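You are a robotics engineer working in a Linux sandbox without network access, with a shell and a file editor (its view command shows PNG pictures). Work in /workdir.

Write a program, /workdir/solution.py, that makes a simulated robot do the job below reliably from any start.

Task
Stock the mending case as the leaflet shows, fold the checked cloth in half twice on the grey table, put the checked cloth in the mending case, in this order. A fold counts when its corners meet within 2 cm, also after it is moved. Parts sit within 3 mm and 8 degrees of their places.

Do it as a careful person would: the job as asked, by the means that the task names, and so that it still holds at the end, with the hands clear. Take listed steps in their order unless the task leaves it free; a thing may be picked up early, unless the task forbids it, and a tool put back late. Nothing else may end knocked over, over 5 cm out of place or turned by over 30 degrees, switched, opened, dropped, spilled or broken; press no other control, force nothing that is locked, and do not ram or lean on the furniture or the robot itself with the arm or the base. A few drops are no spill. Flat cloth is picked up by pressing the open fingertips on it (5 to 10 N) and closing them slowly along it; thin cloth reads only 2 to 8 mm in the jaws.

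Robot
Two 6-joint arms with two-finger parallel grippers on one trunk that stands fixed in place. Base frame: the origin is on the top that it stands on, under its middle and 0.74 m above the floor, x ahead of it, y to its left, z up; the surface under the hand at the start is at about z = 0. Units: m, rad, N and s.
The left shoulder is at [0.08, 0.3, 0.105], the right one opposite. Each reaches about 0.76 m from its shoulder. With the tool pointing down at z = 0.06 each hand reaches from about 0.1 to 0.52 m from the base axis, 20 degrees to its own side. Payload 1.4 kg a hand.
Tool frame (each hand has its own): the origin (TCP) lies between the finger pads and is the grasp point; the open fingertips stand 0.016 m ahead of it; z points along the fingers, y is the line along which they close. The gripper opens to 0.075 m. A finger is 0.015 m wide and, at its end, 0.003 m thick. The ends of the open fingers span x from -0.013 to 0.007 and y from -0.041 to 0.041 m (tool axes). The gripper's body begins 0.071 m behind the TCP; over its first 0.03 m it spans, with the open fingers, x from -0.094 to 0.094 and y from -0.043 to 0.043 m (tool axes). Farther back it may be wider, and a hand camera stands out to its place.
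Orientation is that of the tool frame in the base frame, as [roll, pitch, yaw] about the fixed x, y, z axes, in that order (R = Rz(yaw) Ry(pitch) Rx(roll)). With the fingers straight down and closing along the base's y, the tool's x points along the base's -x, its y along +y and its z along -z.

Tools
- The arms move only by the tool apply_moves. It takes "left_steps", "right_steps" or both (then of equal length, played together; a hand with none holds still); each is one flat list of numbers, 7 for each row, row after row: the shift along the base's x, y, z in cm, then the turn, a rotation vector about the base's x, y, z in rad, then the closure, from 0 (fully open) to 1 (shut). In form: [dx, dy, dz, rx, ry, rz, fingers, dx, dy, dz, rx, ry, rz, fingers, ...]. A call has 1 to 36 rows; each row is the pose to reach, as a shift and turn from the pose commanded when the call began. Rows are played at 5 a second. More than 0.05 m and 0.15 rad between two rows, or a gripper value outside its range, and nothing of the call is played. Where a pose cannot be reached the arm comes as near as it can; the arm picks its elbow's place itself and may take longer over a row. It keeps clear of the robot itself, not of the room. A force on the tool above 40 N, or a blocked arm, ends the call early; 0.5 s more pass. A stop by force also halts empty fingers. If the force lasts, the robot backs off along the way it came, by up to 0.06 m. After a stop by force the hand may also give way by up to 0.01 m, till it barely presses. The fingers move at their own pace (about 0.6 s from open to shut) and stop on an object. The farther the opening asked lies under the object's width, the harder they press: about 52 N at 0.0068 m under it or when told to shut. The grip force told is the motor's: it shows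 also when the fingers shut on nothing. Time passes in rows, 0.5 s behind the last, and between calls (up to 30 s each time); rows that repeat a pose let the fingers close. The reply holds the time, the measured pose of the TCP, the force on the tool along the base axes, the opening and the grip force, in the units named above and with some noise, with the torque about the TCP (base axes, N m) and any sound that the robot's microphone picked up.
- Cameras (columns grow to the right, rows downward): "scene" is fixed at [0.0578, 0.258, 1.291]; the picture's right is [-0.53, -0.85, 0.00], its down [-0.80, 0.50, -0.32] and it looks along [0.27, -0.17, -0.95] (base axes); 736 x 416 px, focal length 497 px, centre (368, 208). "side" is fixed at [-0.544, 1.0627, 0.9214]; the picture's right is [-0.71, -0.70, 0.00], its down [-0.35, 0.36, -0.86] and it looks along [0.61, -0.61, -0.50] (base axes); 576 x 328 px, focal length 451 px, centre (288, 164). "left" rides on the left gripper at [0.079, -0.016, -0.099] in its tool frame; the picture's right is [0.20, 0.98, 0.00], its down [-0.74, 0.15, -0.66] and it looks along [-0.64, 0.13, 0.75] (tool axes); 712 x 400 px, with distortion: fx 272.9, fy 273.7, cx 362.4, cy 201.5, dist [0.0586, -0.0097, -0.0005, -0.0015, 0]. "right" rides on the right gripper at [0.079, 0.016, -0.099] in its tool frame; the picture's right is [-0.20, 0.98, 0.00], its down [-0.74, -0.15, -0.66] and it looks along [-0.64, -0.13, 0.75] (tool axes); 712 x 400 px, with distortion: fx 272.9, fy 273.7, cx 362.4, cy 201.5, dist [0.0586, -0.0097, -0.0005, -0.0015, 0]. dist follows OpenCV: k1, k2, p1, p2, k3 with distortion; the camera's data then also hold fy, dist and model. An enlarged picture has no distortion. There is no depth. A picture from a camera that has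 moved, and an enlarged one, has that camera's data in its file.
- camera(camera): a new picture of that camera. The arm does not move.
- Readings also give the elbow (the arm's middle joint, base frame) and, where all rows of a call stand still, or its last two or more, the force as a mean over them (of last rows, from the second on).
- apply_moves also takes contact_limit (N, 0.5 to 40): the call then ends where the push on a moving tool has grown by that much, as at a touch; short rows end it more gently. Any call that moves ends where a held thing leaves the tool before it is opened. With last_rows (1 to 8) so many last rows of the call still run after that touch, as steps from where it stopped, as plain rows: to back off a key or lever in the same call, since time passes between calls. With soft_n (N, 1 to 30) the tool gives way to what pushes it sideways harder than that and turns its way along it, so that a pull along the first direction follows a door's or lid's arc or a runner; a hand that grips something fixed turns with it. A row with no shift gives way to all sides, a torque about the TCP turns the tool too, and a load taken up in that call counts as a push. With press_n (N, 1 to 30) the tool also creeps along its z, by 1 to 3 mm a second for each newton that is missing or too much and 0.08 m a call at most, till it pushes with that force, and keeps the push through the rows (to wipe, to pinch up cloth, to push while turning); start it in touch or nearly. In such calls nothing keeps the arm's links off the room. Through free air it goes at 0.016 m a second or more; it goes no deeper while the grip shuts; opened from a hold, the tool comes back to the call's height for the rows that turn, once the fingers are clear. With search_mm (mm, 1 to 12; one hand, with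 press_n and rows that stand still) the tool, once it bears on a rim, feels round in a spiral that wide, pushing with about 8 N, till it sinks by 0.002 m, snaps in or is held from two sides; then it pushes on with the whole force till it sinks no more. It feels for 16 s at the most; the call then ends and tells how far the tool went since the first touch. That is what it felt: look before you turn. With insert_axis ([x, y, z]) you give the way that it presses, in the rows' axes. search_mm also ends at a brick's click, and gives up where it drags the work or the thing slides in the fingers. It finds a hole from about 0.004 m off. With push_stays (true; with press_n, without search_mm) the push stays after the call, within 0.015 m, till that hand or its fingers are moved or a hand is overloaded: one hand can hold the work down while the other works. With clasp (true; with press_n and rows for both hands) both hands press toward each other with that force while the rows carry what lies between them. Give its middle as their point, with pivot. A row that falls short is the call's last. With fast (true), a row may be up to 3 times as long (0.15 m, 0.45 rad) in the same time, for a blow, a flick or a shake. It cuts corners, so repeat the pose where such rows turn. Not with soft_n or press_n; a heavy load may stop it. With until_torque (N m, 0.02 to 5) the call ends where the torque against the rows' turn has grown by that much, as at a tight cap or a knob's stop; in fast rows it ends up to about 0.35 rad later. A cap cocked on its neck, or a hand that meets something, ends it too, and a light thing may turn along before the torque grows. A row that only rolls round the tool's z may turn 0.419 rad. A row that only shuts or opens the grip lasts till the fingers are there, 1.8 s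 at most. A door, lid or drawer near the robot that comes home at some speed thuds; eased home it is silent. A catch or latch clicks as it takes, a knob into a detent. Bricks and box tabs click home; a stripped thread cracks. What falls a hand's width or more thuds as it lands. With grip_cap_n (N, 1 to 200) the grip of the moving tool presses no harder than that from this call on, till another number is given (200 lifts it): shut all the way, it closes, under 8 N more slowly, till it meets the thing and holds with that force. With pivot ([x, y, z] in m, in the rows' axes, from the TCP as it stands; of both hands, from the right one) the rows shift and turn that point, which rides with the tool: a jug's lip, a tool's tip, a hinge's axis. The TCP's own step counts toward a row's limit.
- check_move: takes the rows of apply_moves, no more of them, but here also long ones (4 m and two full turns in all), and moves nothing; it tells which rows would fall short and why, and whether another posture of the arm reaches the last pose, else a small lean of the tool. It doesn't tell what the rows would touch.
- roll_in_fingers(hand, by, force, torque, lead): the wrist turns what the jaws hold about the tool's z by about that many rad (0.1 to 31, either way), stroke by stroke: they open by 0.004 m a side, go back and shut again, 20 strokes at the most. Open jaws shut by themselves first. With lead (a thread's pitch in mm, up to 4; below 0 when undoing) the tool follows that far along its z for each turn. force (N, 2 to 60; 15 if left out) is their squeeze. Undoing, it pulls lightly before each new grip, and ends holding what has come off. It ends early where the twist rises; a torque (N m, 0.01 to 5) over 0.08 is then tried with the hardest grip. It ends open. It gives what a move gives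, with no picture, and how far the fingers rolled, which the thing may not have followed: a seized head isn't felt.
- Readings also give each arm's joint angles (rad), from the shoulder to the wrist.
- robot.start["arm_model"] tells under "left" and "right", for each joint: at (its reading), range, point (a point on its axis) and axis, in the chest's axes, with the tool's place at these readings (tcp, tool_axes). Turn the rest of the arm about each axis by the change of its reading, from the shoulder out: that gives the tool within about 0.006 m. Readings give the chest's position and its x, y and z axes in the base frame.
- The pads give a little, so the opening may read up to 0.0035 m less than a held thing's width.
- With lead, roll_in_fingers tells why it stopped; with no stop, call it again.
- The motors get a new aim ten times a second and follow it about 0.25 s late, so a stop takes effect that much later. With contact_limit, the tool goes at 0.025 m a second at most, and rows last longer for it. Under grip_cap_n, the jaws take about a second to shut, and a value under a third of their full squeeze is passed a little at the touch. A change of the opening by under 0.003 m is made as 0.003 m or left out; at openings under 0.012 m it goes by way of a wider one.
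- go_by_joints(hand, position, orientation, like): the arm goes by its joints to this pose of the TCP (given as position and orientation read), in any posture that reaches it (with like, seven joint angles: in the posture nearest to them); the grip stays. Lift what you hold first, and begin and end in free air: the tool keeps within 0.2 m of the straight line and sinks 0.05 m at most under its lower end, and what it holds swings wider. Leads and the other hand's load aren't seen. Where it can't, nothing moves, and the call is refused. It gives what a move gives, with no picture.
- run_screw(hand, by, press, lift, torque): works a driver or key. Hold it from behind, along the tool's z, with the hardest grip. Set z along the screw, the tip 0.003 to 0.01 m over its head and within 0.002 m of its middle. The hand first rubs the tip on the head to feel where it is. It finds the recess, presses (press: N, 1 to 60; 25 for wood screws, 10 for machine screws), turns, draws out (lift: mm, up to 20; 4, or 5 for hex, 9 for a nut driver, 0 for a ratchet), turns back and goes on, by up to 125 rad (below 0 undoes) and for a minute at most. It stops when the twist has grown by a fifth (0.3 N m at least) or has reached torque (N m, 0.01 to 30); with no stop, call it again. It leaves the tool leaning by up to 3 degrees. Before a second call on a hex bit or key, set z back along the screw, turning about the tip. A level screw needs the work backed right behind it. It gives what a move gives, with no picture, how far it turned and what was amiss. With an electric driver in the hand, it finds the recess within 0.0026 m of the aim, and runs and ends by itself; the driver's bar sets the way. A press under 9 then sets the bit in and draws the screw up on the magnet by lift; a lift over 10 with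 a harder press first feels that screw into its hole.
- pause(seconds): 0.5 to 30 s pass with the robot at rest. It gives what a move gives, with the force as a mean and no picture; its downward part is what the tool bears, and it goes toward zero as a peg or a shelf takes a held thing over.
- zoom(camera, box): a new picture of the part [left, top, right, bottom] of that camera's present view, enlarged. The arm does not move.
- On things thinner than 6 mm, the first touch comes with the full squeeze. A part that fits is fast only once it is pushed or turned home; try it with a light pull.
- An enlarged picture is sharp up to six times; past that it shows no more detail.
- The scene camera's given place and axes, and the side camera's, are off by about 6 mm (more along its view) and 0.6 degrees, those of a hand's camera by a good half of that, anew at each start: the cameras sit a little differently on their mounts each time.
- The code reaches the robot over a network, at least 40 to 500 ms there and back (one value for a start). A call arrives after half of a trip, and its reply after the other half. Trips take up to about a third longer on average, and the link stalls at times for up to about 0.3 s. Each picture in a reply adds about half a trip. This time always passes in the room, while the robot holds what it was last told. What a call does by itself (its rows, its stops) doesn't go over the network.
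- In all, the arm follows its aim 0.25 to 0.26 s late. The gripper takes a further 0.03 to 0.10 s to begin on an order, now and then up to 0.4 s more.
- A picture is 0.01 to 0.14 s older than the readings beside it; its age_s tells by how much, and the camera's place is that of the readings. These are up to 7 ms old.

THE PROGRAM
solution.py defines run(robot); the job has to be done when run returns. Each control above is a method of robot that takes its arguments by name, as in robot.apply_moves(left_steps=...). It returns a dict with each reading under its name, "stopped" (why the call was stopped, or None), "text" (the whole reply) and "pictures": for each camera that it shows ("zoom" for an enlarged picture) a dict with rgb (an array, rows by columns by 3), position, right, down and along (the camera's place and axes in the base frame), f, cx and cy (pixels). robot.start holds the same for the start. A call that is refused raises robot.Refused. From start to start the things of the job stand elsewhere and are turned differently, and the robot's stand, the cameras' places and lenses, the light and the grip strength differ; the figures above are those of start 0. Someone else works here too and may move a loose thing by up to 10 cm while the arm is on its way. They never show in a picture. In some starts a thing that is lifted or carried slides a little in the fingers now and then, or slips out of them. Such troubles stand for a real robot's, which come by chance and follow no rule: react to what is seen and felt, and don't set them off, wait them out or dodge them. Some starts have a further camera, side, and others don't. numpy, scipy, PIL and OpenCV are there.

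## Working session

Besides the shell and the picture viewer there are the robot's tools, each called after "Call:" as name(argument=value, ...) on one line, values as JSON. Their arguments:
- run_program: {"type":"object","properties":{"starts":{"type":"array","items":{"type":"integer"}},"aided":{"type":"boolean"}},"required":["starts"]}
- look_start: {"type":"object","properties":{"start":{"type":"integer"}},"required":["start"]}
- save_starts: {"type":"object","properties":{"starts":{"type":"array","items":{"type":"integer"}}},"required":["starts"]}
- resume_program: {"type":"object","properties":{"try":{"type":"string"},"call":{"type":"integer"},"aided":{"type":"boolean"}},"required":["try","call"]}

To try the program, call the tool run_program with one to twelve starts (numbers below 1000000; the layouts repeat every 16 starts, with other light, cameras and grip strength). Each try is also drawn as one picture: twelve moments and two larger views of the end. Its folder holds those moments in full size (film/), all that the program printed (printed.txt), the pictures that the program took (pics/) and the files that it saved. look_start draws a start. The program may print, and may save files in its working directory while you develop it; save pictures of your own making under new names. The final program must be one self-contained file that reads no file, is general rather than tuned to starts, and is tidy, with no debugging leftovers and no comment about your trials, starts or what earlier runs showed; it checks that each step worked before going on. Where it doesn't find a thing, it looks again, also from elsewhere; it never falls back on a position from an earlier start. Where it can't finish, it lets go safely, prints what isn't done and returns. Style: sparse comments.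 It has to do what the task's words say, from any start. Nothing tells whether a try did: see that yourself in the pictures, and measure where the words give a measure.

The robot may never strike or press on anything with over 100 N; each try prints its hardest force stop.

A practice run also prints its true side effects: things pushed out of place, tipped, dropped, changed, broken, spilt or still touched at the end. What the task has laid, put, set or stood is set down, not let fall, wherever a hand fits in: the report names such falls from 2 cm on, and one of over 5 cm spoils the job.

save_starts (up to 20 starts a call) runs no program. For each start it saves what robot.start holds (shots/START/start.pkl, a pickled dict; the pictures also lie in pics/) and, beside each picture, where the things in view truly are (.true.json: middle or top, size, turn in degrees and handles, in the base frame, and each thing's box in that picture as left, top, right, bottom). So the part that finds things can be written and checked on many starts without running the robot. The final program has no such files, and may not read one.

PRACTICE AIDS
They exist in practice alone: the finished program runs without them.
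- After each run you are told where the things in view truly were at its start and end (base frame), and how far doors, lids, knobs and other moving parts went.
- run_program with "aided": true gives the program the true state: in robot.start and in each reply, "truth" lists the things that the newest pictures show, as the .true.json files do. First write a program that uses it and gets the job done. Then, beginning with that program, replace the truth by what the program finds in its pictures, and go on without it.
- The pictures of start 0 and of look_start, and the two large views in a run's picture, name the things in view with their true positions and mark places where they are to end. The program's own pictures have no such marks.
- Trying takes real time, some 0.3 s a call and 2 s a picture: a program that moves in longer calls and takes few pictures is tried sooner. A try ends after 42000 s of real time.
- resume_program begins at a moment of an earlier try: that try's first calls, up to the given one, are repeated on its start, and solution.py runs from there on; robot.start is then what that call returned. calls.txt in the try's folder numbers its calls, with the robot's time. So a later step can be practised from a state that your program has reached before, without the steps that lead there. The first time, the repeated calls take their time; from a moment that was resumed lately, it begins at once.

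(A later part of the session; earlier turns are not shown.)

```bash
cd /workdir && cat > t156.py <<'E'
import sys,os,re,numpy as np
def get(l):
    m=re.findall(r'@\S+ 3:(\S+) 2:(\S+) 1:(\S+) \| max (\d+)',l)
    d=np.array([[0,0,0]]+[[float(x) for x in w.split(',')] for w in m[-1][:3]]); return d-d[2:].mean(0)
M=lambda d:np.linalg.norm(d[...,:,None,:]-d[...,None,:,:],axis=-1).max((-1,-2))
rows=[]
for r in sorted(os.listdir('runs')):
    if not re.match(sys.argv[1],r) or not os.path.exists(f'runs/{r}/log.txt'): continue
    t=open(f'runs/{r}/log.txt').read()
    if 'STATE fold2' not in t: continue
    L=lambda s:re.findall(r'cloth .*max.*',s)[-1]
    try: a=get(L(t[:t.index('STATE fold2')])); b=get(L(t))[:,[1,0,2]]*[-1,1,1]
    except Exception: continue
    h=float(re.findall(r'NOTE aside \S+ (\S+)',t)[-1]); c,s=np.cos(h),np.sin(h); a[:,:2]=a[:,:2]@np.array([[c,-s],[s,c]])
    R=np.array(re.findall(r'roll (\S+) (\S+) landing (\S+)',t),float); g=re.findall(r'GAP (\S+) ([\d.]+)\n',t)[-1]
    base=float(re.findall(r'LANDING = .35, (\S+)',open(f'runs/{r}/solution.py').read())[0])*1000
    tow=0;hop=0
    for m in R[:-1,1]:
        tow+=m
        if tow>11: hop+=1;tow=0
    rows.append((r,h>.15,hop,*map(float,g),R[-1,2]-base,R[-1,0]-R[-1,2],R[-1,1],a,b,base))
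if __name__=='__main__':
  for r in sorted(rows,key=lambda r:r[5]): print('%-8s near%d hop%d gaps %.1f %.1f fb %5.1f past %4.1f lastmove %4.1f'%(r[0].replace('_start','/'),*r[1:8]),*[' '.join('%3d,%3d,%2d'%tuple(c) for c in d[:2].round())+' c2x%3d M%d |'%(d[2,0].round(),M(d)) for d in r[8:10]])
E
python3 t156.py '18[689]_'
```

```text
188/535  near0 hop1 gaps 3.3 2.7 fb  -6.8 past -3.4 lastmove  3.6  -7,  7,10 -15,  4,10 c2x -4 M21 |  -4,  0,11 -14,  4, 9 c2x -4 M19 |
186/406  near1 hop0 gaps 2.5 2.2 fb  -6.0 past -2.8 lastmove -1.9   0, -2,10  -7, -2, 6 c2x -3 M11 |  -8, -2, 8  -9, -2, 6 c2x -2 M12 |
189/533  near1 hop0 gaps 1.9 3.4 fb  -3.7 past  0.1 lastmove  0.9  -2, 18, 7   1,  2,14 c2x -4 M21 |  -2,  8, 8   0,  2,10 c2x -6 M15 |
186/6    near1 hop0 gaps 2.2 2.7 fb  -2.7 past  0.4 lastmove  1.1  -2, -4,11  -3, -7,10 c2x -3 M13 |  -3, -4,10  -4, -6, 9 c2x -4 M12 |
189/530  near0 hop0 gaps 2.7 2.7 fb  -1.8 past  0.5 lastmove  0.5   5,  5,10   1, -3,12 c2x -5 M15 |   8,  4,10   2, -2,10 c2x -6 M17 |
189/524  near1 hop0 gaps 2.5 2.7 fb  -0.9 past -0.1 lastmove  0.5   0,  8,10 -14,  4, 8 c2x -1 M18 |  -6,  5,12 -14, 12, 8 c2x  0 M21 |
186/0    near1 hop0 gaps 2.4 1.9 fb   0.0 past -1.2 lastmove  2.2   5, -2,11  -9, -1,12 c2x -2 M16 |  10,  3,14  -6,  9,16 c2x -2 M20 |
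186/401  near0 hop0 gaps 2.7 2.0 fb   0.0 past -1.9 lastmove  2.7   5, -8,15  -7, -7, 9 c2x -5 M19 |  12,-16,16  -6, -8, 9 c2x -6 M30 |
186/9    near0 hop1 gaps 2.2 2.0 fb   0.0 past -0.4 lastmove  0.9  -3, -3,12 -18,  1, 6 c2x -6 M24 |   2,  2,14 -14,  8,10 c2x -6 M25 |
189/522  near0 hop0 gaps 2.3 2.7 fb   0.0 past -1.2 lastmove  1.4  -7,  6,10  -8,  1,12 c2x -2 M15 |   0, 10,11  -6,  8,11 c2x -4 M17 |
189/528  near1 hop0 gaps 2.6 2.6 fb   0.2 past  0.5 lastmove  0.6  -1, -7,11  -3, -8, 9 c2x -4 M14 |   2, -4,13  -6, -4,11 c2x -6 M15 |
189/526  near1 hop0 gaps 2.5 2.2 fb   1.4 past -0.2 lastmove  0.2   8,  1,10 -11,  3, 8 c2x -2 M19 |  -2,  2,12 -14,  8, 8 c2x -2 M20 |
188/534  near1 hop0 gaps 2.5 3.2 fb   2.7 past  3.3 lastmove -1.0   0,  7, 8 -16,  3, 6 c2x -2 M19 |  -9, 12,11 -16, 12,11 c2x  0 M23 |
186/410  near0 hop0 gaps 2.7 2.7 fb   2.8 past -3.3 lastmove  4.5   5, -5, 8  -7, -3, 6 c2x -3 M13 |   6, -6,10  -6,  1, 6 c2x -4 M16 |
186/2    near0 hop0 gaps 2.5 2.8 fb   3.0 past -3.2 lastmove  2.9  -1,  2,11   3, -3,10 c2x -4 M12 |   7,  5,13   4,  1,12 c2x -5 M17 |
186/403  near0 hop0 gaps 2.5 2.7 fb   4.4 past -3.3 lastmove  2.8   1, -2,12  -3, -3,10 c2x -3 M12 |   1,  2,12  -5,  0,12 c2x -3 M14 |
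189/527  near1 hop0 gaps 2.3 2.3 fb   4.9 past -2.2 lastmove  2.3   2,  3,11  -8,  2, 9 c2x -2 M14 |   2, -2,12  -8,  4,10 c2x -4 M16 |
186/405  near1 hop0 gaps 2.8 2.6 fb   5.7 past  0.1 lastmove  0.0   2, -7,10  -9, -3, 4 c2x -2 M13 |   2,-11,10 -10, -1, 8 c2x -2 M16 |
189/531  near0 hop0 gaps 3.1 2.9 fb   7.3 past -0.8 lastmove -0.2   3,  4,12  -7,  0,10 c2x -2 M13 |   2, -9,10  -4,  2, 8 c2x  1 M15 |
186/45   near0 hop0 gaps 2.4 2.6 fb   7.4 past -0.4 lastmove  0.8   3,  1,12  -3, -7,12 c2x -7 M17 |   7, -7,11  -5, -7,10 c2x -7 M20 |
189/532  near0 hop0 gaps 2.8 2.5 fb   7.4 past  1.2 lastmove -1.0  -4,  2,10 -12,  0,10 c2x -4 M19 |   2,  0,11 -10,  1,11 c2x -4 M19 |
189/523  near0 hop0 gaps 2.9 2.6 fb   9.1 past  2.6 lastmove -0.3  -1,  0,12 -11, -4,13 c2x -6 M21 |   2, -1,12 -10, -1,14 c2x -6 M21 |
189/525  near0 hop0 gaps 2.2 2.5 fb   9.3 past  1.6 lastmove -0.8  -3,  8,10 -10, -2,14 c2x -4 M20 |   6,  3,12  -8, -1,15 c2x -4 M19 |
```

```bash
cd /workdir && for r in 186_start0 186_start401 186_start9 189_start522 189_start523 189_start525; do grep "roll" runs/$r/log.txt | cut -c1-80 | tr '\n' ';' | sed 's/  */ /g; s/NOTE roll//g'; echo; done; ls runs/186_start401/pics 2>/dev/null | wc -l
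```

```text
182 349s  -59.6 4.6 landing -22.2 1.0;188 360s  -38.3 -1.2452 landing -21.5 1.0;194 371s  -23.7 2.2327 landing -22.5 1.0;
158 219s  -56.0 0.96 landing -20.9 1.0;164 226s  -38.5 2.5256 landing -21.7 1.0;170 233s  -24.4 2.651 landing -22.5 1.0;
158 262s  -60.8 5.8 landing -19.7 1.0;164 272s  -45.6 4.9 landing -20.8 1.0;170 281s  -33.4 7.8 landing -22.0 1.0;177 293s  -22.9 0.9152 landing -22.5 1.0;
636 909s  -57.7 2.7303 landing -21.3 1.0;642 916s  -39.5 1.7705 landing -21.8 1.0;648 924s  -23.2 1.3533 landing -22.0 1.0;
588 854s  -57.8 2.8123 landing -14.1 1.0;594 862s  -38.1 0.2907 landing -8.3 1.0;600 869s  -19.3 1.1715 landing -10.6 1.0;606 876s  -10.3 -0.2732 landing -12.9 1.0;
598 833s  -60.2 5.2 landing -11.5 1.0;604 840s  -39.9 -0.3486 landing -12.2 1.0;610 847s  -20.3 0.4345 landing -11.9 1.0;616 854s  -11.1 -0.7581 landing -12.7 1.0;
0
```

```bash
cd /workdir && cat land.py | head -40; grep -n "^def dev(" -A10 src/dev_hooks.py | cut -c1-220
```

```text
from devlib import *
A=pickle.load(open('v/land2.pkl','rb'))
def hand_frame(a,v,stage='down',k=-1):
    tp=a['N'][stage][k][5]/1000; 
    m=CAMERA.copy(); F=np.diag([1,-1,1,1.]); 
    if m[1,3]<0: m=F@m@np.diag([-1,1,1,1.])
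    tool=v['frame']@inverse(m); back=unit(flat(tool[:3,1])); back*=np.sign(back[0])
    return tp,back,np.cross(Z,back),tool
def target(a):
    tp,back,inw,_=hand_frame(a,a['r']); dn=a['N']['down'][-1]; m=(dn[1:3].mean(0)-dn[5])@back
    o=a['N']['open'][-1]; R=o-o[1:3].mean(0)
    return R[0]@back+m,R[3]@back+m,m
def rect(view,origin,back,inw,xs,ys):
    P=origin+xs[None,:,None]*back+ys[:,None,None]*inw; uv=view.project(P).astype(np.float32)
    im=cv2.remap(view.soft,uv[...,0],uv[...,1],cv2.INTER_LINEAR); ok=cv2.remap(view.free,uv[...,0],uv[...,1],cv2.INTER_NEAREST)>.5
    return im,ok
def shade(im): im=im+8; return np.log(im[...,2]/im[...,0])
def wave(s,ok,X,Yy,xc,yc,sx,sy,axis,turns=np.arange(-.8,.41,.04),scales=np.arange(.6,1.3,.04)):
    w=np.exp(-.5*(((X-xc)/sx)**2+((Yy-yc)/sy)**2)); full=w.sum(); w=w*ok; m=w>.03
    if w.sum()<.35*full: return np.nan,np.nan,np.nan,0
    x,y,v,w=X[m]-xc,Yy[m]-yc,s[m],w[m]; v=v-(v*w).sum()/w.sum()
    if axis: x,y=y,-x
    T,S=np.meshgrid(turns,scales); T,S=T.ravel(),S.ravel()
    z=np.exp(-1j*PI/.01665*(np.outer(S*np.cos(T),x)+np.outer(S*np.sin(T),y)))@(v*w); i=abs(z).argmax()
    return -np.angle(z[i])*16.65/PI,T[i],S[i],abs(z[i])/np.sqrt((v*v*w).sum()*w.sum())
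6:def dev(*a, level=1):
7-    if D['log'] is None: D['log'] = open('log.txt', 'w')
8-    def f(x):
9-        if isinstance(x, (np.ndarray, float, np.floating)): return np.round(np.asarray(x, float), 1 if np.nanmax(np.abs(x), initial=0) > 3.2 else 4)
10-        return x
11-    if level <= 2: print(f"{D['n']} {D['clock']:.0f}s", ' ' * (level - 1) * 3, *map(f, a), file=D['log'], flush=True)
12-def keep(view, camera):
13-    if D['views'] is None: D['views'] = open('views.pkl', 'wb')
14-    rig = camera.rig; arm = getattr(rig, camera.name) if camera.name != 'scene' else None
15-    who = [f.name for f in traceback.extract_stack()[-7:-2] if f.name not in ('look', 'take')]
16-    view.number = D['nv']; D['nv'] += 1
```

```bash
cd /workdir && ls -t t1[34]*.py | head -12 | tr '\n' ' '; cat t141.py | head -40; ls -la v/*.pkl | tail -8
```

```text
t143.py t142.py t141.py t140.py t139.py t138.py t137.py t136.py t135.py t134.py t133.py t132.py from land import *
xs=np.arange(-.06,.18,.002); ys=np.arange(-.07,.1,.002); X_,Y_=np.meshgrid(xs,ys); R=[]
wrap=lambda p:(p+16.65)%33.3-16.65
for a in A:
    if a['end'] is None or abs(a['end']).max()>40: continue
    tp,back,inw,tool=hand_frame(a,a['r']); im,ok=rect(load(a['s']),tp*[1,1,0]+.012*Z,back,inw,xs,ys); dn=a['N']['down'][-1]
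    w=[wave(shade(im),ok,X_,Y_,x,.0,.012,.016,1,np.arange(-.4,.41,.04),np.arange(.9,1.2,.05)) for x in (.05,.08)]
    E=a['end'][:,[1,0,2]]*[-1,1,1]; p=a['N']['pressed'][-1]
    R.append([w[0][0],w[0][1],w[1][0],w[1][1],(dn[5]-dn[1:3].mean(0))@inw,(p[0]-p[5])[1],a['fold'][0,1],a['fold'][1,1],E[0,1],E[1,1],E[:2,1].mean()])
R=np.array(R); np.save('v/R.npy',R)
for k in (0,2):
    S=R[np.isfinite(R[:,k])]; c=np.angle(np.exp(1j*PI*S[:,k]/16.65).mean())*16.65/PI; v=wrap(S[:,k]-c); print(len(S),'v sd',v.std(),'tip',S[:,4].mean(),S[:,4].std(),'raw',S[:,6:].std(0))
    for F in ([v],[S[:,4]],[v,S[:,4]],[v,S[:,k+1],S[:,4]]):
        F=np.array(F+[v*0+1]).T; b=np.linalg.lstsq(F,S[:,6:],rcond=None)[0]; print((S[:,6:]-F@b).std(0).round(1),b[:-1,-1].round(2))
-rw-r--r-- 1 agent agent   325736 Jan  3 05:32 v/partfits.pkl
-rw-r--r-- 1 agent agent   901907 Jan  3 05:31 v/partviews.pkl
-rw-r--r-- 1 agent agent    29630 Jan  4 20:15 v/ph.pkl
-rw-r--r-- 1 agent agent  9128769 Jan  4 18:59 v/pull.pkl
-rw-r--r-- 1 agent agent  9159094 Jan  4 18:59 v/pull2.pkl
-rw-r--r-- 1 agent agent  9177523 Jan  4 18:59 v/pull3.pkl
-rw-r--r-- 1 agent agent 31890955 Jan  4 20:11 v/rect.pkl
-rw-r--r-- 1 agent agent    24844 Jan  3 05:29 v/sight.pkl
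```

```bash
cd /workdir && cat > t157.py <<'E'
import sys,os,re,numpy as np
def get(l):
    m=re.findall(r'@\S+ 3:(\S+) 2:(\S+) 1:(\S+) \| max (\d+)',l)
    d=np.array([[0,0,0]]+[[float(x) for x in w.split(',')] for w in m[-1][:3]]); return d-d[2:].mean(0)
rows=[]
for r in sorted(os.listdir('runs')):
    if not re.match('1(7[0-9]|8[0-5])_',r) or not os.path.exists(f'runs/{r}/log.txt'): continue
    t=open(f'runs/{r}/log.txt').read()
    if 'STATE fold2' not in t: continue
    L=lambda s:re.findall(r'cloth .*max.*',s)[-1]
    try: a=get(L(t[:t.index('STATE fold2')]))
    except Exception: continue
    R=np.array(re.findall(r'(\d+) \d+s +NOTE roll (\S+) (\S+)',t),float)
    if len(R)<2 or abs(a).max()>35: continue
    g=float(re.findall(r'GAP (\S+) ([\d.]+)\n',t[:t.index('STATE fold2')])[-1][1])
    d=np.diff(R[:,0]); rows.append((d.max()>d.min() or len(R)>4,R[:,2].sum(),g,*a[0],*a[1]))
R=np.array(rows); np.set_printoptions(precision=1,suppress=True)
for n,m in (('hop',R[:,0]>0),('no',R[:,0]==0),('tow>11',R[:,1]>11),('tow<11',R[:,1]<=11)): print(n,m.sum(),R[m,1:].mean(0),R[m,1:].std(0))
E
python3 t157.py
```

```text
hop 13 [ 14.4   2.9  -7.7   1.4   9.2 -10.9   0.    7.1] [ 4.4  0.4 10.1  5.2  2.5 10.1  5.1  4. ]
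no 115 [ 1.7  2.6  0.1  2.3 10.5 -5.7 -1.   8.6] [6.5 0.4 8.3 6.2 2.7 7.2 4.7 3.2]
tow>11 20 [15.5  2.9 -7.8  2.5  9.6 -9.7 -0.   7.9] [3.  0.4 8.8 7.  3.2 8.1 7.2 3.3]
tow<11 108 [ 0.6  2.6  0.6  2.1 10.6 -5.6 -1.1  8.5] [5.3 0.4 8.1 5.9 2.5 7.5 4.2 3.4]
```

```bash
cd /workdir && cat > e.py <<'E'
from ed import *
import re
s=open('src/7_cloth.py').read()
a=s.index('    def look_closer'); b=s.index('    def slides(')
body=s[a:b]; open('src/7_cloth.py','w').write((s[:a]+s[b:]).replace('self.look_closer','rig.look_closer'))
body=body.replace('self.rig.','self.').replace("points):\n","points):\n        \"\"\"The view of the points from a hand that gets above them, in a list that is empty if none does.\"\"\"\n",1)
sub('5_robot.py','''        keep(view, self.scene)  #D
        return view

''','''        keep(view, self.scene)  #D
        return view

'''+body)
between('5_robot.py','def sight_case','def learn_room','''def sight_case(rig):
    """Find the case roughly, with a hand camera if need be. Returns an overview that shows it."""
    room, sightings = rig.room, {}
    areas = [grid(np.linspace(.18, .55, 8), sideways + span(.24, .04), [0]) for sideways in (-.25, 0, -.45, .25)]
    for area in areas:
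        for postures in (RESTS, RESTS + LOW_RESTS):
            rig.stand_aside(area, postures)
            overview = rig.look()
            room.case, likeness = find_case(overview)
            area, sightings[likeness] = room.case_area(), room.case
            if likeness > .55 and overview.shows(overview.project(area)).mean() > .85:
                return overview
    for area in 2 * areas:
        for view in rig.look_closer(area) if max(sightings) < .55 else []:
            case, likeness = find_case(view)
            sightings[likeness] = case
    if max(sightings) < .42:
        raise Trouble('the mending case was not found')
    room.case = sightings[max(sightings)]
    rig.stand_aside(room.case_area(), RESTS + LOW_RESTS)
    return rig.look()


''')
sub('5_robot.py','''    from_scene = fit_case(rig.look(apply(room.case, rectangle(-.05, .32, .14, 0))), room.case, .006)
''','''    from_scene = fit_case(rig.look(apply(room.case, rectangle(-.05, .32, .14, 0))), room.case, .006)
    if from_scene is None:
        from_scene = seek_case(rig.look(apply(room.case, rectangle(-.12, .39, .21, 0))), room.case)
    dev('from scene', from_scene is not None, place(room.case))  #D
''')
between('5_robot.py','        shift, likeness = best_fitting(lambda frames: case_likeness','    if camera is not None:\n        seen = rig.scene.frame @ inverse(camera)','        camera = seek_case(view, room.case, room.parts)\n')
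sub('5_robot.py','def sight_case','''def seek_case(view, case, blockers=()):
    """Like fit_case, for a case that may lie a hand's width away."""
    shift, _ = best_fitting(lambda frames: case_likeness(view, case @ frames),
                            (span(.112, .007), span(.112, .007), span(.5, .05)),
                            (span(.008, .002), span(.008, .002), span(.05, .01)))
    dev('NOTE case likeness', _, case_likeness(view, case[None]), place(shift))  #D
    view.frame = case @ inverse(case @ shift) @ view.frame
    return fit_case(view, case, .006, blockers)


def sight_case''')
between('7_cloth.py','        right, onward, towed, sign =','    def make(self, beside):\n        self.take_up()\n        self.go(self.LIFT)','''        right, onward, usual, towed, sign = self.rig.right, -.055, self.LANDING, 0, None
        for _ in range(7):
            self.settle(onward, .021, self.TILT)
            before = self.corners[right]
            self.track_lying_end()
            if sign is None:
                second_stripe = self.corners[right] - .02 * self.onward + .025 * self.inward(right)
                sign = -np.sign(stripe_phase(right.look(), second_stripe + 2 * LAYER * Z, -self.onward).real)
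            landing = usual + .82 * self.shortfall(sign)
            moved = (self.corners[right] - before) @ self.onward
            onward, towed = onward - moved, towed + moved
            dev('NOTE roll', onward * 1000, moved * 1000, 'landing', landing * 1000, sign); dev_now(self.rig, 'pull')  #D
            if onward > landing - .006:
                break
            onward = min(onward + .02, landing - .003)
            if towed > .011:
                self.go((-.058, .075, self.TILT), (-.048, .055, self.TILT), (min(onward, -.036), .033, self.TILT))
                usual, towed = self.LANDING - .003, 0
        return landing

''')
sub('7_cloth.py','.35, -.022','.35, -.0235')
E
cat ed.py; python3 e.py; sed -n '/^def follow_case/,$p' src/5_robot.py | head -12; grep -n "def learn_room\|def make" src/*.py
```

```text
def sub(f,a,b,n=1):
    p='/workdir/src/'+f; s=open(p).read(); assert s.count(a)>=1,(f,a[:60]); assert n==0 or s.count(a)==n,(f,a[:60],s.count(a)); open(p,'w').write(s.replace(a,b))
def between(f,a,b,new):
    """replace from a up to (not including) b; b=None: to the end"""
    p='/workdir/src/'+f; s=open(p).read(); assert s.count(a)==1,(f,a,s.count(a)); i=s.index(a); j=len(s) if b is None else s.index(b,i+1); open(p,'w').write(s[:i]+new+s[j:])
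def follow_case(rig, covers=()):
    """Look whether the case, partly hidden by the covers, has been moved; if so, what it holds has moved with it."""
    room, area = rig.room, rig.room.case_area()
    view = rig.look(area + .8 * (area - area.mean(0)), covers)
    camera = fit_case(view, room.case, .002, room.parts)
    if camera is None:
        camera = seek_case(view, room.case, room.parts)
    if camera is not None:
        seen = rig.scene.frame @ inverse(camera)
        motion = pose(flat(place(seen)), rot(heading(seen[:3, 0]) * Z)) @ inverse(room.case)
        dev('NOTE case moved', norm(apply(motion, area) - area).max() * 1000)  #D
        if norm(apply(motion, area) - area).max() > .006:
src/5_robot.py:512:def learn_room(rig):
src/7_cloth.py:276:    def make(self, beside):
src/7_cloth.py:387:    def make(self, beside):
```

```bash
cd /workdir && grep -B8 -A3 "TROUBLE" runs/189_start531/log.txt | cut -c1-330; ./lg 189_start524 | tail -4 | cut -c1-200;  grep -h "cloth sheet" runs/18[689]_*/log.txt | wc -l; for r in runs/18[5689]_*; do grep "cloth sheet" $r/log.txt | tail -1 | sed 's/.*\] \S* \[/[/; s/|.*max/M/' | awk '{printf "%s%s %s %s; ",$1,$2,$3,$5}'; done
```

```text
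513 724s     move l 5  [371.2 180.3  30.8] F [1.5, -1.7, 1.5] gap 0.0 36.2
513 724s     move r 5  [367.7 -59.7  32.6] F [-0.5, -0.2, 2.2] gap 0.0 35.9
514 728s     move l 16  [420.2 105.6  15.5] F [-6.1, 3.8, 0.9] gap 0.0 36.4
514 728s     move r 16  [263.6 -72.   18.5] F [1.4, -2.1, 7.1] gap 0.0 35.9
515 731s     move l 16  [404.1   7.3  16.1] F [-3.0, 4.3, 0.8] gap 0.0 36.3
515 731s     move r 16  [164.9  -3.6  19.5] F [0.0, -3.6, 5.3] gap 0.0 36.2
516 732s  move l 8  [404.3   6.6  20.3] F [3.5, -2.3, 0.7] gap 0.0 35.7 right hand out of reach, approached as far as the arm can: row 1 (row 1: the arm would meet the other arm; short by 0.01 m and 0.017 rad)
516 732s  move r 8  [164.9  -3.6  19.5] F [0.8, -3.5, 4.5] gap 0.0 36.4 right hand out of reach, approached as far as the arm can: row 1 (row 1: the arm would meet the other arm; short by 0.01 m and 0.017 rad)
516 732s  TROUBLE the right arm fell short [('persist', 2588), ('fold_twice', 2475), ('fold', 2462), ('arrange', 2452), ('slide', 2442), ('carry', 1350), ('play', 1341)]
519 736s     move l 4  [404.9   7.2  20.5] F [-0.4, 0.6, 0.7] gap 0.0299 0.0
520 738s     move l 7  [404.2   8.7  68.5] F [3.5, -3.5, 1.2] gap 0.0299 0.1
521 739s     move r 4  [164.3  -6.2  20.4] F [0.0, -0.2, 1.6] gap 0.0297 0.0
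774 1121s cloth sheet [466. -145.] 1.62 [171. 191.] 0.83 | @376,-72 3:7,7,-4 2:-2,-7,-11 1:-8,-6,-13 | max 21 0.042 0.25
775 1121s NOTE case moved 0.2619
775 1121s NOTE overhang 3.0704
775 1121s END ['the corners of the folded cloth may not meet within 2 cm']
208
[179.171.] 0.93 16; [168.170.] 0.87 23; [177.171.] 0.90 14; [170.179.] 0.91 17; [176.178.] 0.89 23; [169.169.] 0.89 18; [179.176.] 0.90 20; [169.179.] 0.90 11; [173.164.] 0.89 18; [174.175.] 0.90 17; [165.177.] 0.89 21; [174.174.] 0.90 14; [171.171.] 0.94 20; [179.171.] 0.91 17; [186.212.] 0.85 25; [176.180.] 0.88 30; [171.175.] 0.91 14; [176.174.] 0.85 16; [167.169.] 0.90 12; [344.341.] 0.93 0; [172.174.] 0.92 16; [180.175.] 0.91 20; [169.189.] 0.87 12; [174.172.] 0.91 25; [174.167.] 0.88 23; [173.171.] 0.93 19; [173.179.] 0.91 17; [173.175.] 0.92 21; [171.191.] 0.83 21; [174.175.] 0.92 19; [163.172.] 0.91 20; [165.182.] 0.88 16; [174.173.] 0.94 15; [176.178.] 0.90 17; [167.171.] 0.94 15; [173.176.] 0.91 19; [167.179.] 0.90 15; 
```

```bash
cd /workdir && cat > e.py <<'E'
from ed import *
sub('7_cloth.py','''        rig.carry({arm: [shifted(way[-1], lift) for lift in (.014 * Z, .05 * Z + .13 * (place(arm.root) - between))]
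                   for arm, way in ways.items()})
''','''        for arm in sorted(ways, key=lambda arm: -arm.tool[0, 3]):
            away = .13 * (place(arm.root) - between)
            rig.carry({arm: [shifted(ways[arm][-1], lift) for lift in (.014 * Z, .05 * Z + away)]})
''')
E
python3 e.py; python3 bx.py x/var.py x/c20.py && timeout 500 python3 -u mock.py 403 | grep -v TIGHT | cut -c1-150 | tail -12 | head -8; python3 build.py x/full.py; cat > t158.py <<'E'
from devlib import *
import mock
E
grep -n "learn_room\|def main\|^if __name__\|argv" mock.py | head
```

```text
2772 lines
== 403
17 29s  slide [0.3    0.0252 0.    ] -0.2 left right [0.31 0.09 0.32 0.14] [ 0.31 -0.15  0.28 -0.09] expect sheet [300.  18.] 0.02 [340. 340.] 0.93
69 152s  slide [0.28   0.0052 0.    ] -1.5708 left right [0.32 0.16 0.4  0.01] [ 0.32 -0.08  0.16  0.01] expect sheet [283.   5.] -1.50 [166. 333.] 1.
131 302s  slide [ 0.3673 -0.1157  0.    ] -1.5658 right [ 0.37  0.02  0.39 -0.16] expect sheet [ 369. -111.] -1.51 [166. 166.] 1.00
138 313s  TROUBLE the folded cloth is not where it was seen [('persist', 2602), ('stow', 2575), ('draw_in', 2546), ('pinch_peak', 2507)]
145 324s  TROUBLE the folded cloth is not where it was seen [('persist', 2602), ('stow', 2575), ('draw_in', 2546), ('pinch_peak', 2507)]
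152 335s  TROUBLE the folded cloth is not where it was seen [('persist', 2602), ('stow', 2575), ('draw_in', 2546), ('pinch_peak', 2507)]
159 346s  TROUBLE the folded cloth is not where it was seen [('persist', 2602), ('stow', 2575), ('draw_in', 2546), ('pinch_peak', 2507)]
2739 lines
4:for n in map(int,sys.argv[1:]):
```

```bash
cd /workdir && tail -22 src/dev_hooks.py | cut -c1-200; cat x/c20.py | cut -c1-200
```

```text
    arm = st.arm; name = arm.held.name
    if name not in T.get('drop', {}): return
    share = T['drop'].pop(name); x, y, top, bottom = SEATS[name]
    def follow(tools, *a, **k):
        del arm.follow; arm.follow(tools[:max(1, int(share * len(tools)))])
    arm.follow = follow
    try: arm.go_to_any(shifted(st.standing_poses(st.seat(name))[0], (top - bottom + .016) * Z))
    except Trouble: arm.__dict__.pop('follow', 0)
    if T.get('tilt'):
        for lean in (.7, .5, .3):
            t = shifted(arm.goal @ pose(0 * Z, rot(-lean * Y)), .005 * Z)
            if arm.clearance([t], held=arm.held)[0] > .003: arm.glide(t); break
    arm.follow([arm.goal] * 4, [arm.held.shape.width + .02] * 4); arm.opening = 0
    dev('DROP', arm.held.moved(arm.tool)); arm.opening = arm.gap; raise Trouble('dropped')
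Arm.halted = False
def dev_step(fold):
    fold.rig.look(fold.corners[fold.rig.right] + grid([-.06, .19], [-.05, .2], [0])); [arm.look() for arm in fold.arms]
def dev_top(rig, outline, corner, score, margins):
    C = true_corners(rig); f = lambda v: ','.join('%d' % round(x * 1000) for x in v)
    if C is None: return dev('G s%.2f' % score, 'm', f(margins))
    R = (C - C[1:3].mean(0)) @ outline[:3, :3]
    dev('G', f'0:{f(R[0])} 3:{f(R[3])}', 'M%.0f' % (norm(C[:, None] - C).max() * 1000), 's%.2f' % score, 'e' + f(((corner - C[0]) @ outline[:3, :3])[:2]), 'm' + f(margins))

def run(robot):
  try:
    n,rig=ready(robot); T.update(VAR.get(n,{})); dev('VAR',VAR.get(n))
    T.update(now=1,room=1); virtual_parts(rig); f=Folder(rig)
    [setattr(SecondFold,k,v) for k,v in T.items() if k.isupper()]; [setattr(FirstFold,k[2:],v) for k,v in T.items() if k[:2]=='f_']
    f.persist(f.fold_twice)
    if 'fake' in T:
        room=rig.room; motion=f.tray@planar(np.array(T['fake']))@inverse(f.tray)
        for p in room.parts: p.foot=apply(motion,p.foot)
        dev('FAKE',place(room.case)); room.case=motion@room.case
        old=Folder.watch_case; count=[0]
        def watch(s):
            count[0]+=1
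            if count[0]>=T['when']: old(s)
        Folder.watch_case=watch
    T.get("stow") and f.persist(f.stow); dev('END',place(rig.room.case))
  except Exception as e: dev('CRASH',repr(e),[(x.name,x.lineno) for x in traceback.extract_tb(e.__traceback__)])
```

```bash
cd /workdir && cat > x/learn.py <<'E'
def run(robot):
  try:
    rig=Rig(robot); learn_room(rig); room=rig.room
    dev('LEARNT',place(room.case),heading(room.case[:3,0]),'table',place(room.table),'leaflet',None if room.leaflet is None else place(room.leaflet),*[place(a.root) for a in rig.arms])
    rig.stand_aside(room.case_area()); follow_case(rig); Folder(rig).survey()
  except Exception as e: dev('CRASH',repr(e),[(x.name,x.lineno) for x in traceback.extract_tb(e.__traceback__)])
E
python3 build.py x/learn.py
```

```text
2744 lines
```

Call:
run_program(starts=[529,430], aided=true)

```text
start 529: the program ran to its end; ended at 92 s after 50 calls; force stops 0; side effects: none; picture: runs/190_start529/film.png
truly, at the start (base frame, m): cotton spool middle [0.13, -0.549, 0.017], turned 121.0 degrees; cotton spool middle [0.202, -0.575, 0.017], turned -163.0 degrees; cotton spool middle [0.37, -0.457, 0.017], turned -91.0 degrees; cotton spool middle [0.022, -0.419, 0.017], turned 75.0 degrees; cotton spool middle [0.473, -0.537, 0.017], turned 107.0 degrees; pin pot middle [0.28, -0.479, 0.013], turned 41.0 degrees; needle tube middle [0.431, -0.588, 0.031], turned 64.0 degrees; tape measure middle [0.617, -0.387, 0.008], turned 70.0 degrees; checked cloth middle [0.334, 0.078, 0.001], its own corners [[0.124, 0.201, 0.002], [0.21, -0.121, 0.001], [0.533, -0.041, 0.001], [0.446, 0.281, 0.001]], 100% lying open; mending case top [0.391, -0.292, 0.005], turned -90.0 degrees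; mending case middle [0.348, -0.292, 0.017], turned -90.0 degrees; mending kit leaflet middle [0.614, 0.014, 0.143], turned -91.0 degrees
truly, at the end (base frame, m): cotton spool middle [0.13, -0.549, 0.017], turned 121.0 degrees; cotton spool middle [0.202, -0.575, 0.017], turned -163.0 degrees; cotton spool middle [0.37, -0.457, 0.017], turned -91.0 degrees; cotton spool middle [0.022, -0.419, 0.017], turned 75.0 degrees; cotton spool middle [0.473, -0.537, 0.017], turned 107.0 degrees; pin pot middle [0.28, -0.479, 0.013], turned 41.0 degrees; needle tube middle [0.431, -0.588, 0.031], turned 64.0 degrees; tape measure middle [0.617, -0.387, 0.008], turned 70.0 degrees; checked cloth middle [0.334, 0.078, 0.001], its own corners [[0.124, 0.201, 0.002], [0.21, -0.121, 0.001], [0.533, -0.041, 0.001], [0.446, 0.281, 0.001]], 100% lying open; mending case top [0.391, -0.292, 0.005], turned -90.0 degrees; mending kit leaflet middle [0.614, 0.014, 0.143], turned -91.0 degrees

start 430: the program ran to its end; ended at 174 s after 102 calls; force stops 0; side effects: none; picture: runs/190_start430/film.png
truly, at the start (base frame, m): cotton spool middle [0.465, -0.314, 0.017], turned 29.0 degrees; cotton spool middle [0.592, -0.308, 0.017], turned -33.0 degrees; cotton spool middle [0.27, -0.454, 0.017], turned 60.0 degrees; cotton spool middle [0.146, -0.342, 0.017], turned 137.0 degrees; cotton spool middle [0.273, -0.372, 0.017], turned 65.0 degrees; pin pot middle [0.342, -0.43, 0.013], turned 57.0 degrees; thimble middle [0.162, -0.124, 0.011], turned 9.0 degrees; needle tube middle [0.473, -0.396, 0.031], turned -18.0 degrees; tape measure middle [0.331, -0.327, 0.008], turned -177.0 degrees; checked cloth middle [0.369, 0.211, 0.001], its own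 corners [[0.194, 0.38, 0.002], [0.203, 0.046, 0.001], [0.536, 0.049, 0.001], [0.526, 0.383, 0.001]], 100% lying open; grey table top [0.348, 0.08, 0.0], turned -90.0 degrees; mending case top [0.441, -0.142, 0.005], turned -90.0 degrees; mending case middle [0.398, -0.142, 0.017], turned -90.0 degrees; mending kit leaflet middle [0.674, 0.284, 0.143], turned -91.0 degrees
truly, at the end (base frame, m): cotton spool middle [0.465, -0.314, 0.017], turned 29.0 degrees; cotton spool middle [0.592, -0.308, 0.017], turned -33.0 degrees; cotton spool middle [0.27, -0.454, 0.017], turned 60.0 degrees; cotton spool middle [0.146, -0.342, 0.017], turned 137.0 degrees; cotton spool middle [0.273, -0.372, 0.017], turned 65.0 degrees; pin pot middle [0.342, -0.43, 0.013], turned 57.0 degrees; thimble middle [0.162, -0.124, 0.011], turned 9.0 degrees; needle tube middle [0.473, -0.396, 0.031], turned -18.0 degrees; tape measure middle [0.331, -0.327, 0.008], turned -177.0 degrees; checked cloth middle [0.369, 0.211, 0.001], its own corners [[0.194, 0.38, 0.002], [0.203, 0.046, 0.001], [0.536, 0.049, 0.001], [0.526, 0.383, 0.001]], 100% lying open; grey table top [0.348, 0.08, 0.0], turned -90.0 degrees; mending case top [0.441, -0.142, 0.005], turned -90.0 degrees; mending case middle [0.398, -0.142, 0.017], turned -90.0 degrees
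```

```bash
cd /workdir; for s in 529 430; do ./lg 190_start$s | cut -c1-230; done
```

```text
4 0s table [0.308 -0.102 -0. ] leaflet [0.579 -0.04 -0. ] 0.5981
9 13s case likeness 0.3001
12 18s case likeness 0.2916
15 23s case likeness 0.2979
18 28s case likeness 0.3027
23 36s case likeness 0.2794
26 40s case likeness 0.298
30 48s case likeness 0.2864
34 57s case likeness 0.2894
37 63s case likeness 0.303
40 69s case likeness 0.8534
46 80s from scene True [0.2057 -0.3098 -0. ]
46 80s table [0.284 -0.088 -0. ] leaflet [0.472 0.13 0. ] 0.5678
50 92s CRASH Trouble('the left arm cannot get there') [('run', 2741), ('learn_room', 1474), ('calibrate_on_case', 1407), ('go_to_any', 1238)]
4 0s table [0.338 0.076 0. ] leaflet [0.621 0.272 -0. ] 0.8609
8 11s case likeness 0.5063
11 16s case likeness 0.5555
12 16s from scene True [0.264 -0.14 0. ]
12 16s table [0.35 0.088 -0. ] leaflet [0.614 0.26 -0. ] 0.5139
43 73s calibrated left [5.4 17.9 -19.7 16.7 -3.6 51.5 -0.3 1.3 5.9 0.6 2.5 0.8 1.7 0.6 1.1 -4.6 -8.4 0. ] rms [7.8 2. 2.4 5.1 5.2 8.7]
46 78s calibrated left [4. 14. -20.3 18.1 -2.4 50.2 -0.2 1.7 4.5 0.2 3.6 0.7 2.1 0.5 -0.7 -2.6 -7. 0. ] rms [7.3 2.3 3.1 5.6 4.8 8.1]
49 85s calibrated left [4.2 9.7 -33. 34. -0.4 51.1 -0.7 1.9 3.1 0. 6.2 0.6 3.2 -0.4 -6.5 -2.5 -8.6 0. ] rms [7. 2.7 3.1 5.4 4.7 7.5]
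80 135s calibrated right [-8.4 -1.9 -3. -4.7 -34.1 36.7 1.5 -0.6 3.7 -7.8 5.4 1. 2.4 -3.1 2.6 -9.2 0.1 -0. ] rms [2.3154 1.9194 1.9654 2.4578 2.7665 2.547 ]
83 139s calibrated right [-8.7 -1.6 -3.1 -4.5 -34.2 36.6 1.4 -0.6 3.6 -7.7 5.9 1. 2.4 -3. 2.4 -8.9 -0.3 -0. ] rms [2.2239 1.8135 1.974 2.3989 2.5937 2.2886]
86 144s calibrated right [-8.1 -0.6 -0.2 -7.1 -34.3 37.2 0.9 -0.6 3.3 -7.7 6.6 1. 2.3 -3.1 2.5 -8.2 -2.5 -0. ] rms [2.9201 1.7602 1.9478 2.4884 2.6539 2.0115]
86 144s LEARNT [0.2612 -0.1383 0. ] -0.0015 table [0.3472 0.0897 -0. ] leaflet [0.6112 0.2617 -0. ] [0.0605 0.3014 0.0985] [0.0595 -0.3014 0.1075]
91 152s NOTE case moved 4.9
102 173s cloth sheet [367. 215.] 0.00 [345. 342.] 0.92 | 194,380,2 203,46,1 536,49,1 526,383,1 | max 0 0.002 1.0
```

```bash
cd /workdir; tail -14 runs/190_start529/log.txt | cut -c1-200; python3 vv.py 190/529:37,40,45,46,50
```

```text
39 69s     move l 18  [277.4  41.5 231.1] F [2.4, -1.3, 1.9] gap 0.075 0.0
40 69s     view 10 left look_closer
40 69s  case likeness 0.8534
42 75s     move l 15  [565.7 218.6 167.6] F [-5.3, 1.2, -1.3] gap 0.075 0.0
44 80s     move r 17  [121.6 -34.8 300.3] F [0.6, 0.1, 2.0] gap 0.075 0.0
45 80s     view 11 scene sight_case
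46 80s     view 12 scene learn_room
46 80s     case fit 451 557
46 80s  from scene True [ 0.2057 -0.3098 -0.    ]
46 80s  table [ 0.284 -0.088 -0.   ] leaflet [0.472 0.13  0.   ] 0.5678
48 86s     move r 14  [ 365.4 -327.2  372.3] F [-1.0, 0.0, -3.0] gap 0.075 0.1
49 90s     move r 13  [ 179.1 -605.9  434.5] F [0.2, 1.4, -2.5] gap 0.075 0.0
50 92s     move l 4  [567.  219.4 168.4] F [-4.5, 0.8, -2.8] gap 0.015 0.1
50 92s  CRASH Trouble('the left arm cannot get there') [('run', 2741), ('learn_room', 1474), ('calibrate_on_case', 1407), ('go_to_any', 1238)]
```

View /workdir/v/a.png

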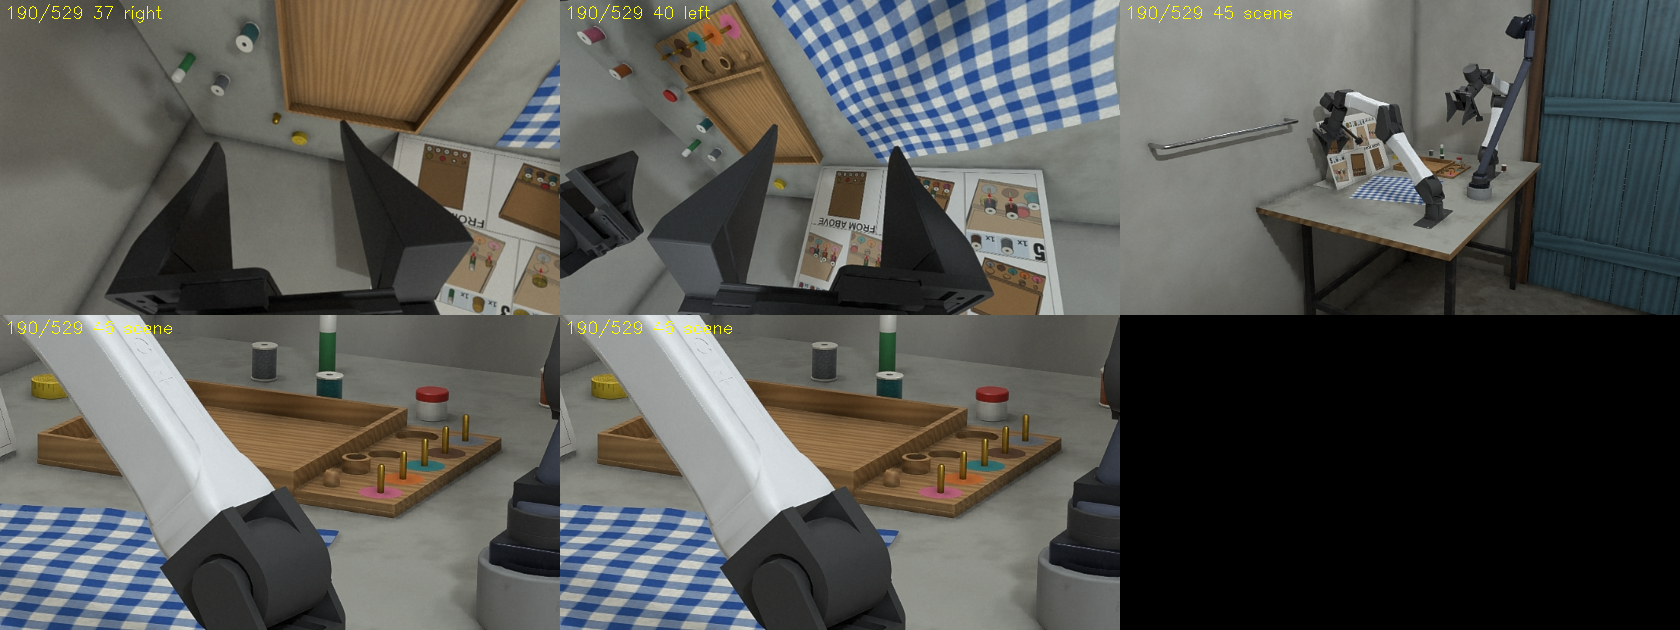

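```bash
cd /workdir && cat > e.py <<'E'
from ed import *
between('5_robot.py','    def find_furniture(view):','    from_scene = fit_case(','''    def find_furniture():
        for view in overviews:
            view.frame = rig.scene.frame
        room.table, _ = max((find_table(view, hands) for view in overviews), key=lambda found: found[1])
        leaflet, merit = max(map(find_leaflet, overviews), key=lambda found: found[1])
        room.leaflet = leaflet if merit > .35 else None
        dev('table', place(room.table), 'leaflet', place(leaflet), merit)  #D

    overviews = [rig.look()]
    find_furniture()
    overviews.append(sight_case(rig))
''')
sub('5_robot.py','''        overview.frame = rig.scene.frame = room.case @ from_scene
    find_furniture(overview)''','''        rig.scene.frame = room.case @ from_scene
    find_furniture()''')
E
python3 e.py; cat > t158.py <<'E'
from devlib import *
import re
for r in sorted(glob.glob('runs/189_*')+glob.glob('runs/190_*')):
    if r=='runs/189_start529': continue
    V=runviews(r[5:]); S=[v for v in V if v['camera']=='scene']; o=[v for v in S if 'sight_case' in str(v['who'])][-1]
    k=[i for i,v in enumerate(S) if v is o][0]; F=S[k+2]['frame'] if len(S)>k+2 else None
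    if F is None:
        c=pose([.2057,-.3098,0]); F=c@fit_case(load(S[k+1]),c,.006)
    out=[]
    for m in (S[0],o):
        v=load(m); v.frame=F; (t,a),(l,b)=find_table(v,np.array([[.4,.3,0],[.4,-.3,0]])),find_leaflet(v)
        out.append('T %s %.2f L %s %.2f'%(place(t)[:2].round(3),a,place(l)[:2].round(3),b))
    print(r[5:],*out,sep=' | ')
E
python3 t158.py
```

```text
189_start522 | T [ 0.348 -0.018] 1.43 L [0.596 0.084] 1.05 | T [ 0.348 -0.018] 1.48 L [0.596 0.084] 1.05
189_start523 | T [ 0.29  -0.168] 1.65 L [ 0.538 -0.034] 1.17 | T [ 0.29  -0.168] 1.61 L [ 0.538 -0.032] 1.19
189_start524 | T [0.352 0.088] 1.46 L [0.6   0.208] 0.85 | T [0.334 0.088] 1.52 L [0.6   0.208] 0.85
189_start525 | T [ 0.306 -0.072] 1.54 L [0.552 0.056] 1.05 | T [ 0.306 -0.072] 1.53 L [0.552 0.054] 1.05
189_start526 | T [0.354 0.076] 1.83 L [0.605 0.294] 1.08 | T [0.346 0.086] 1.78 L [0.605 0.294] 1.08
189_start527 | T [0.354 0.062] 1.42 L [0.597 0.186] 0.92 | T [0.356 0.068] 1.38 L [0.589 0.196] 0.94
189_start528 | T [0.354 0.074] 1.45 L [0.584 0.198] 1.07 | T [0.356 0.074] 1.54 L [0.584 0.198] 1.07
189_start530 | T [ 0.316 -0.172] 1.66 L [ 0.561 -0.024] 1.19 | T [ 0.318 -0.172] 1.62 L [ 0.561 -0.024] 1.20
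189_start531 | T [ 0.284 -0.172] 1.65 L [0.542 0.01 ] 1.17 | T [ 0.282 -0.172] 1.64 L [0.542 0.012] 1.17
189_start532 | T [ 0.292 -0.166] 1.43 L [ 0.542 -0.08 ] 0.86 | T [ 0.294 -0.172] 1.46 L [ 0.542 -0.08 ] 0.86
189_start533 | T [0.352 0.076] 1.48 L [0.596 0.302] 1.05 | T [0.354 0.078] 1.34 L [0.596 0.302] 1.22
190_start430 | T [0.342 0.082] 1.54 L [0.613 0.286] 0.86 | T [0.35  0.092] 1.55 L [0.612 0.26 ] 0.51
190_start529 | T [ 0.292 -0.072] 1.58 L [ 0.555 -0.02 ] 0.60 | T [ 0.282 -0.086] 1.55 L [0.47 0.13] 0.57
```

```bash
cd /workdir && python3 build.py x/full.py && python3 -c "import solution"
```

```text
2743 lines
```

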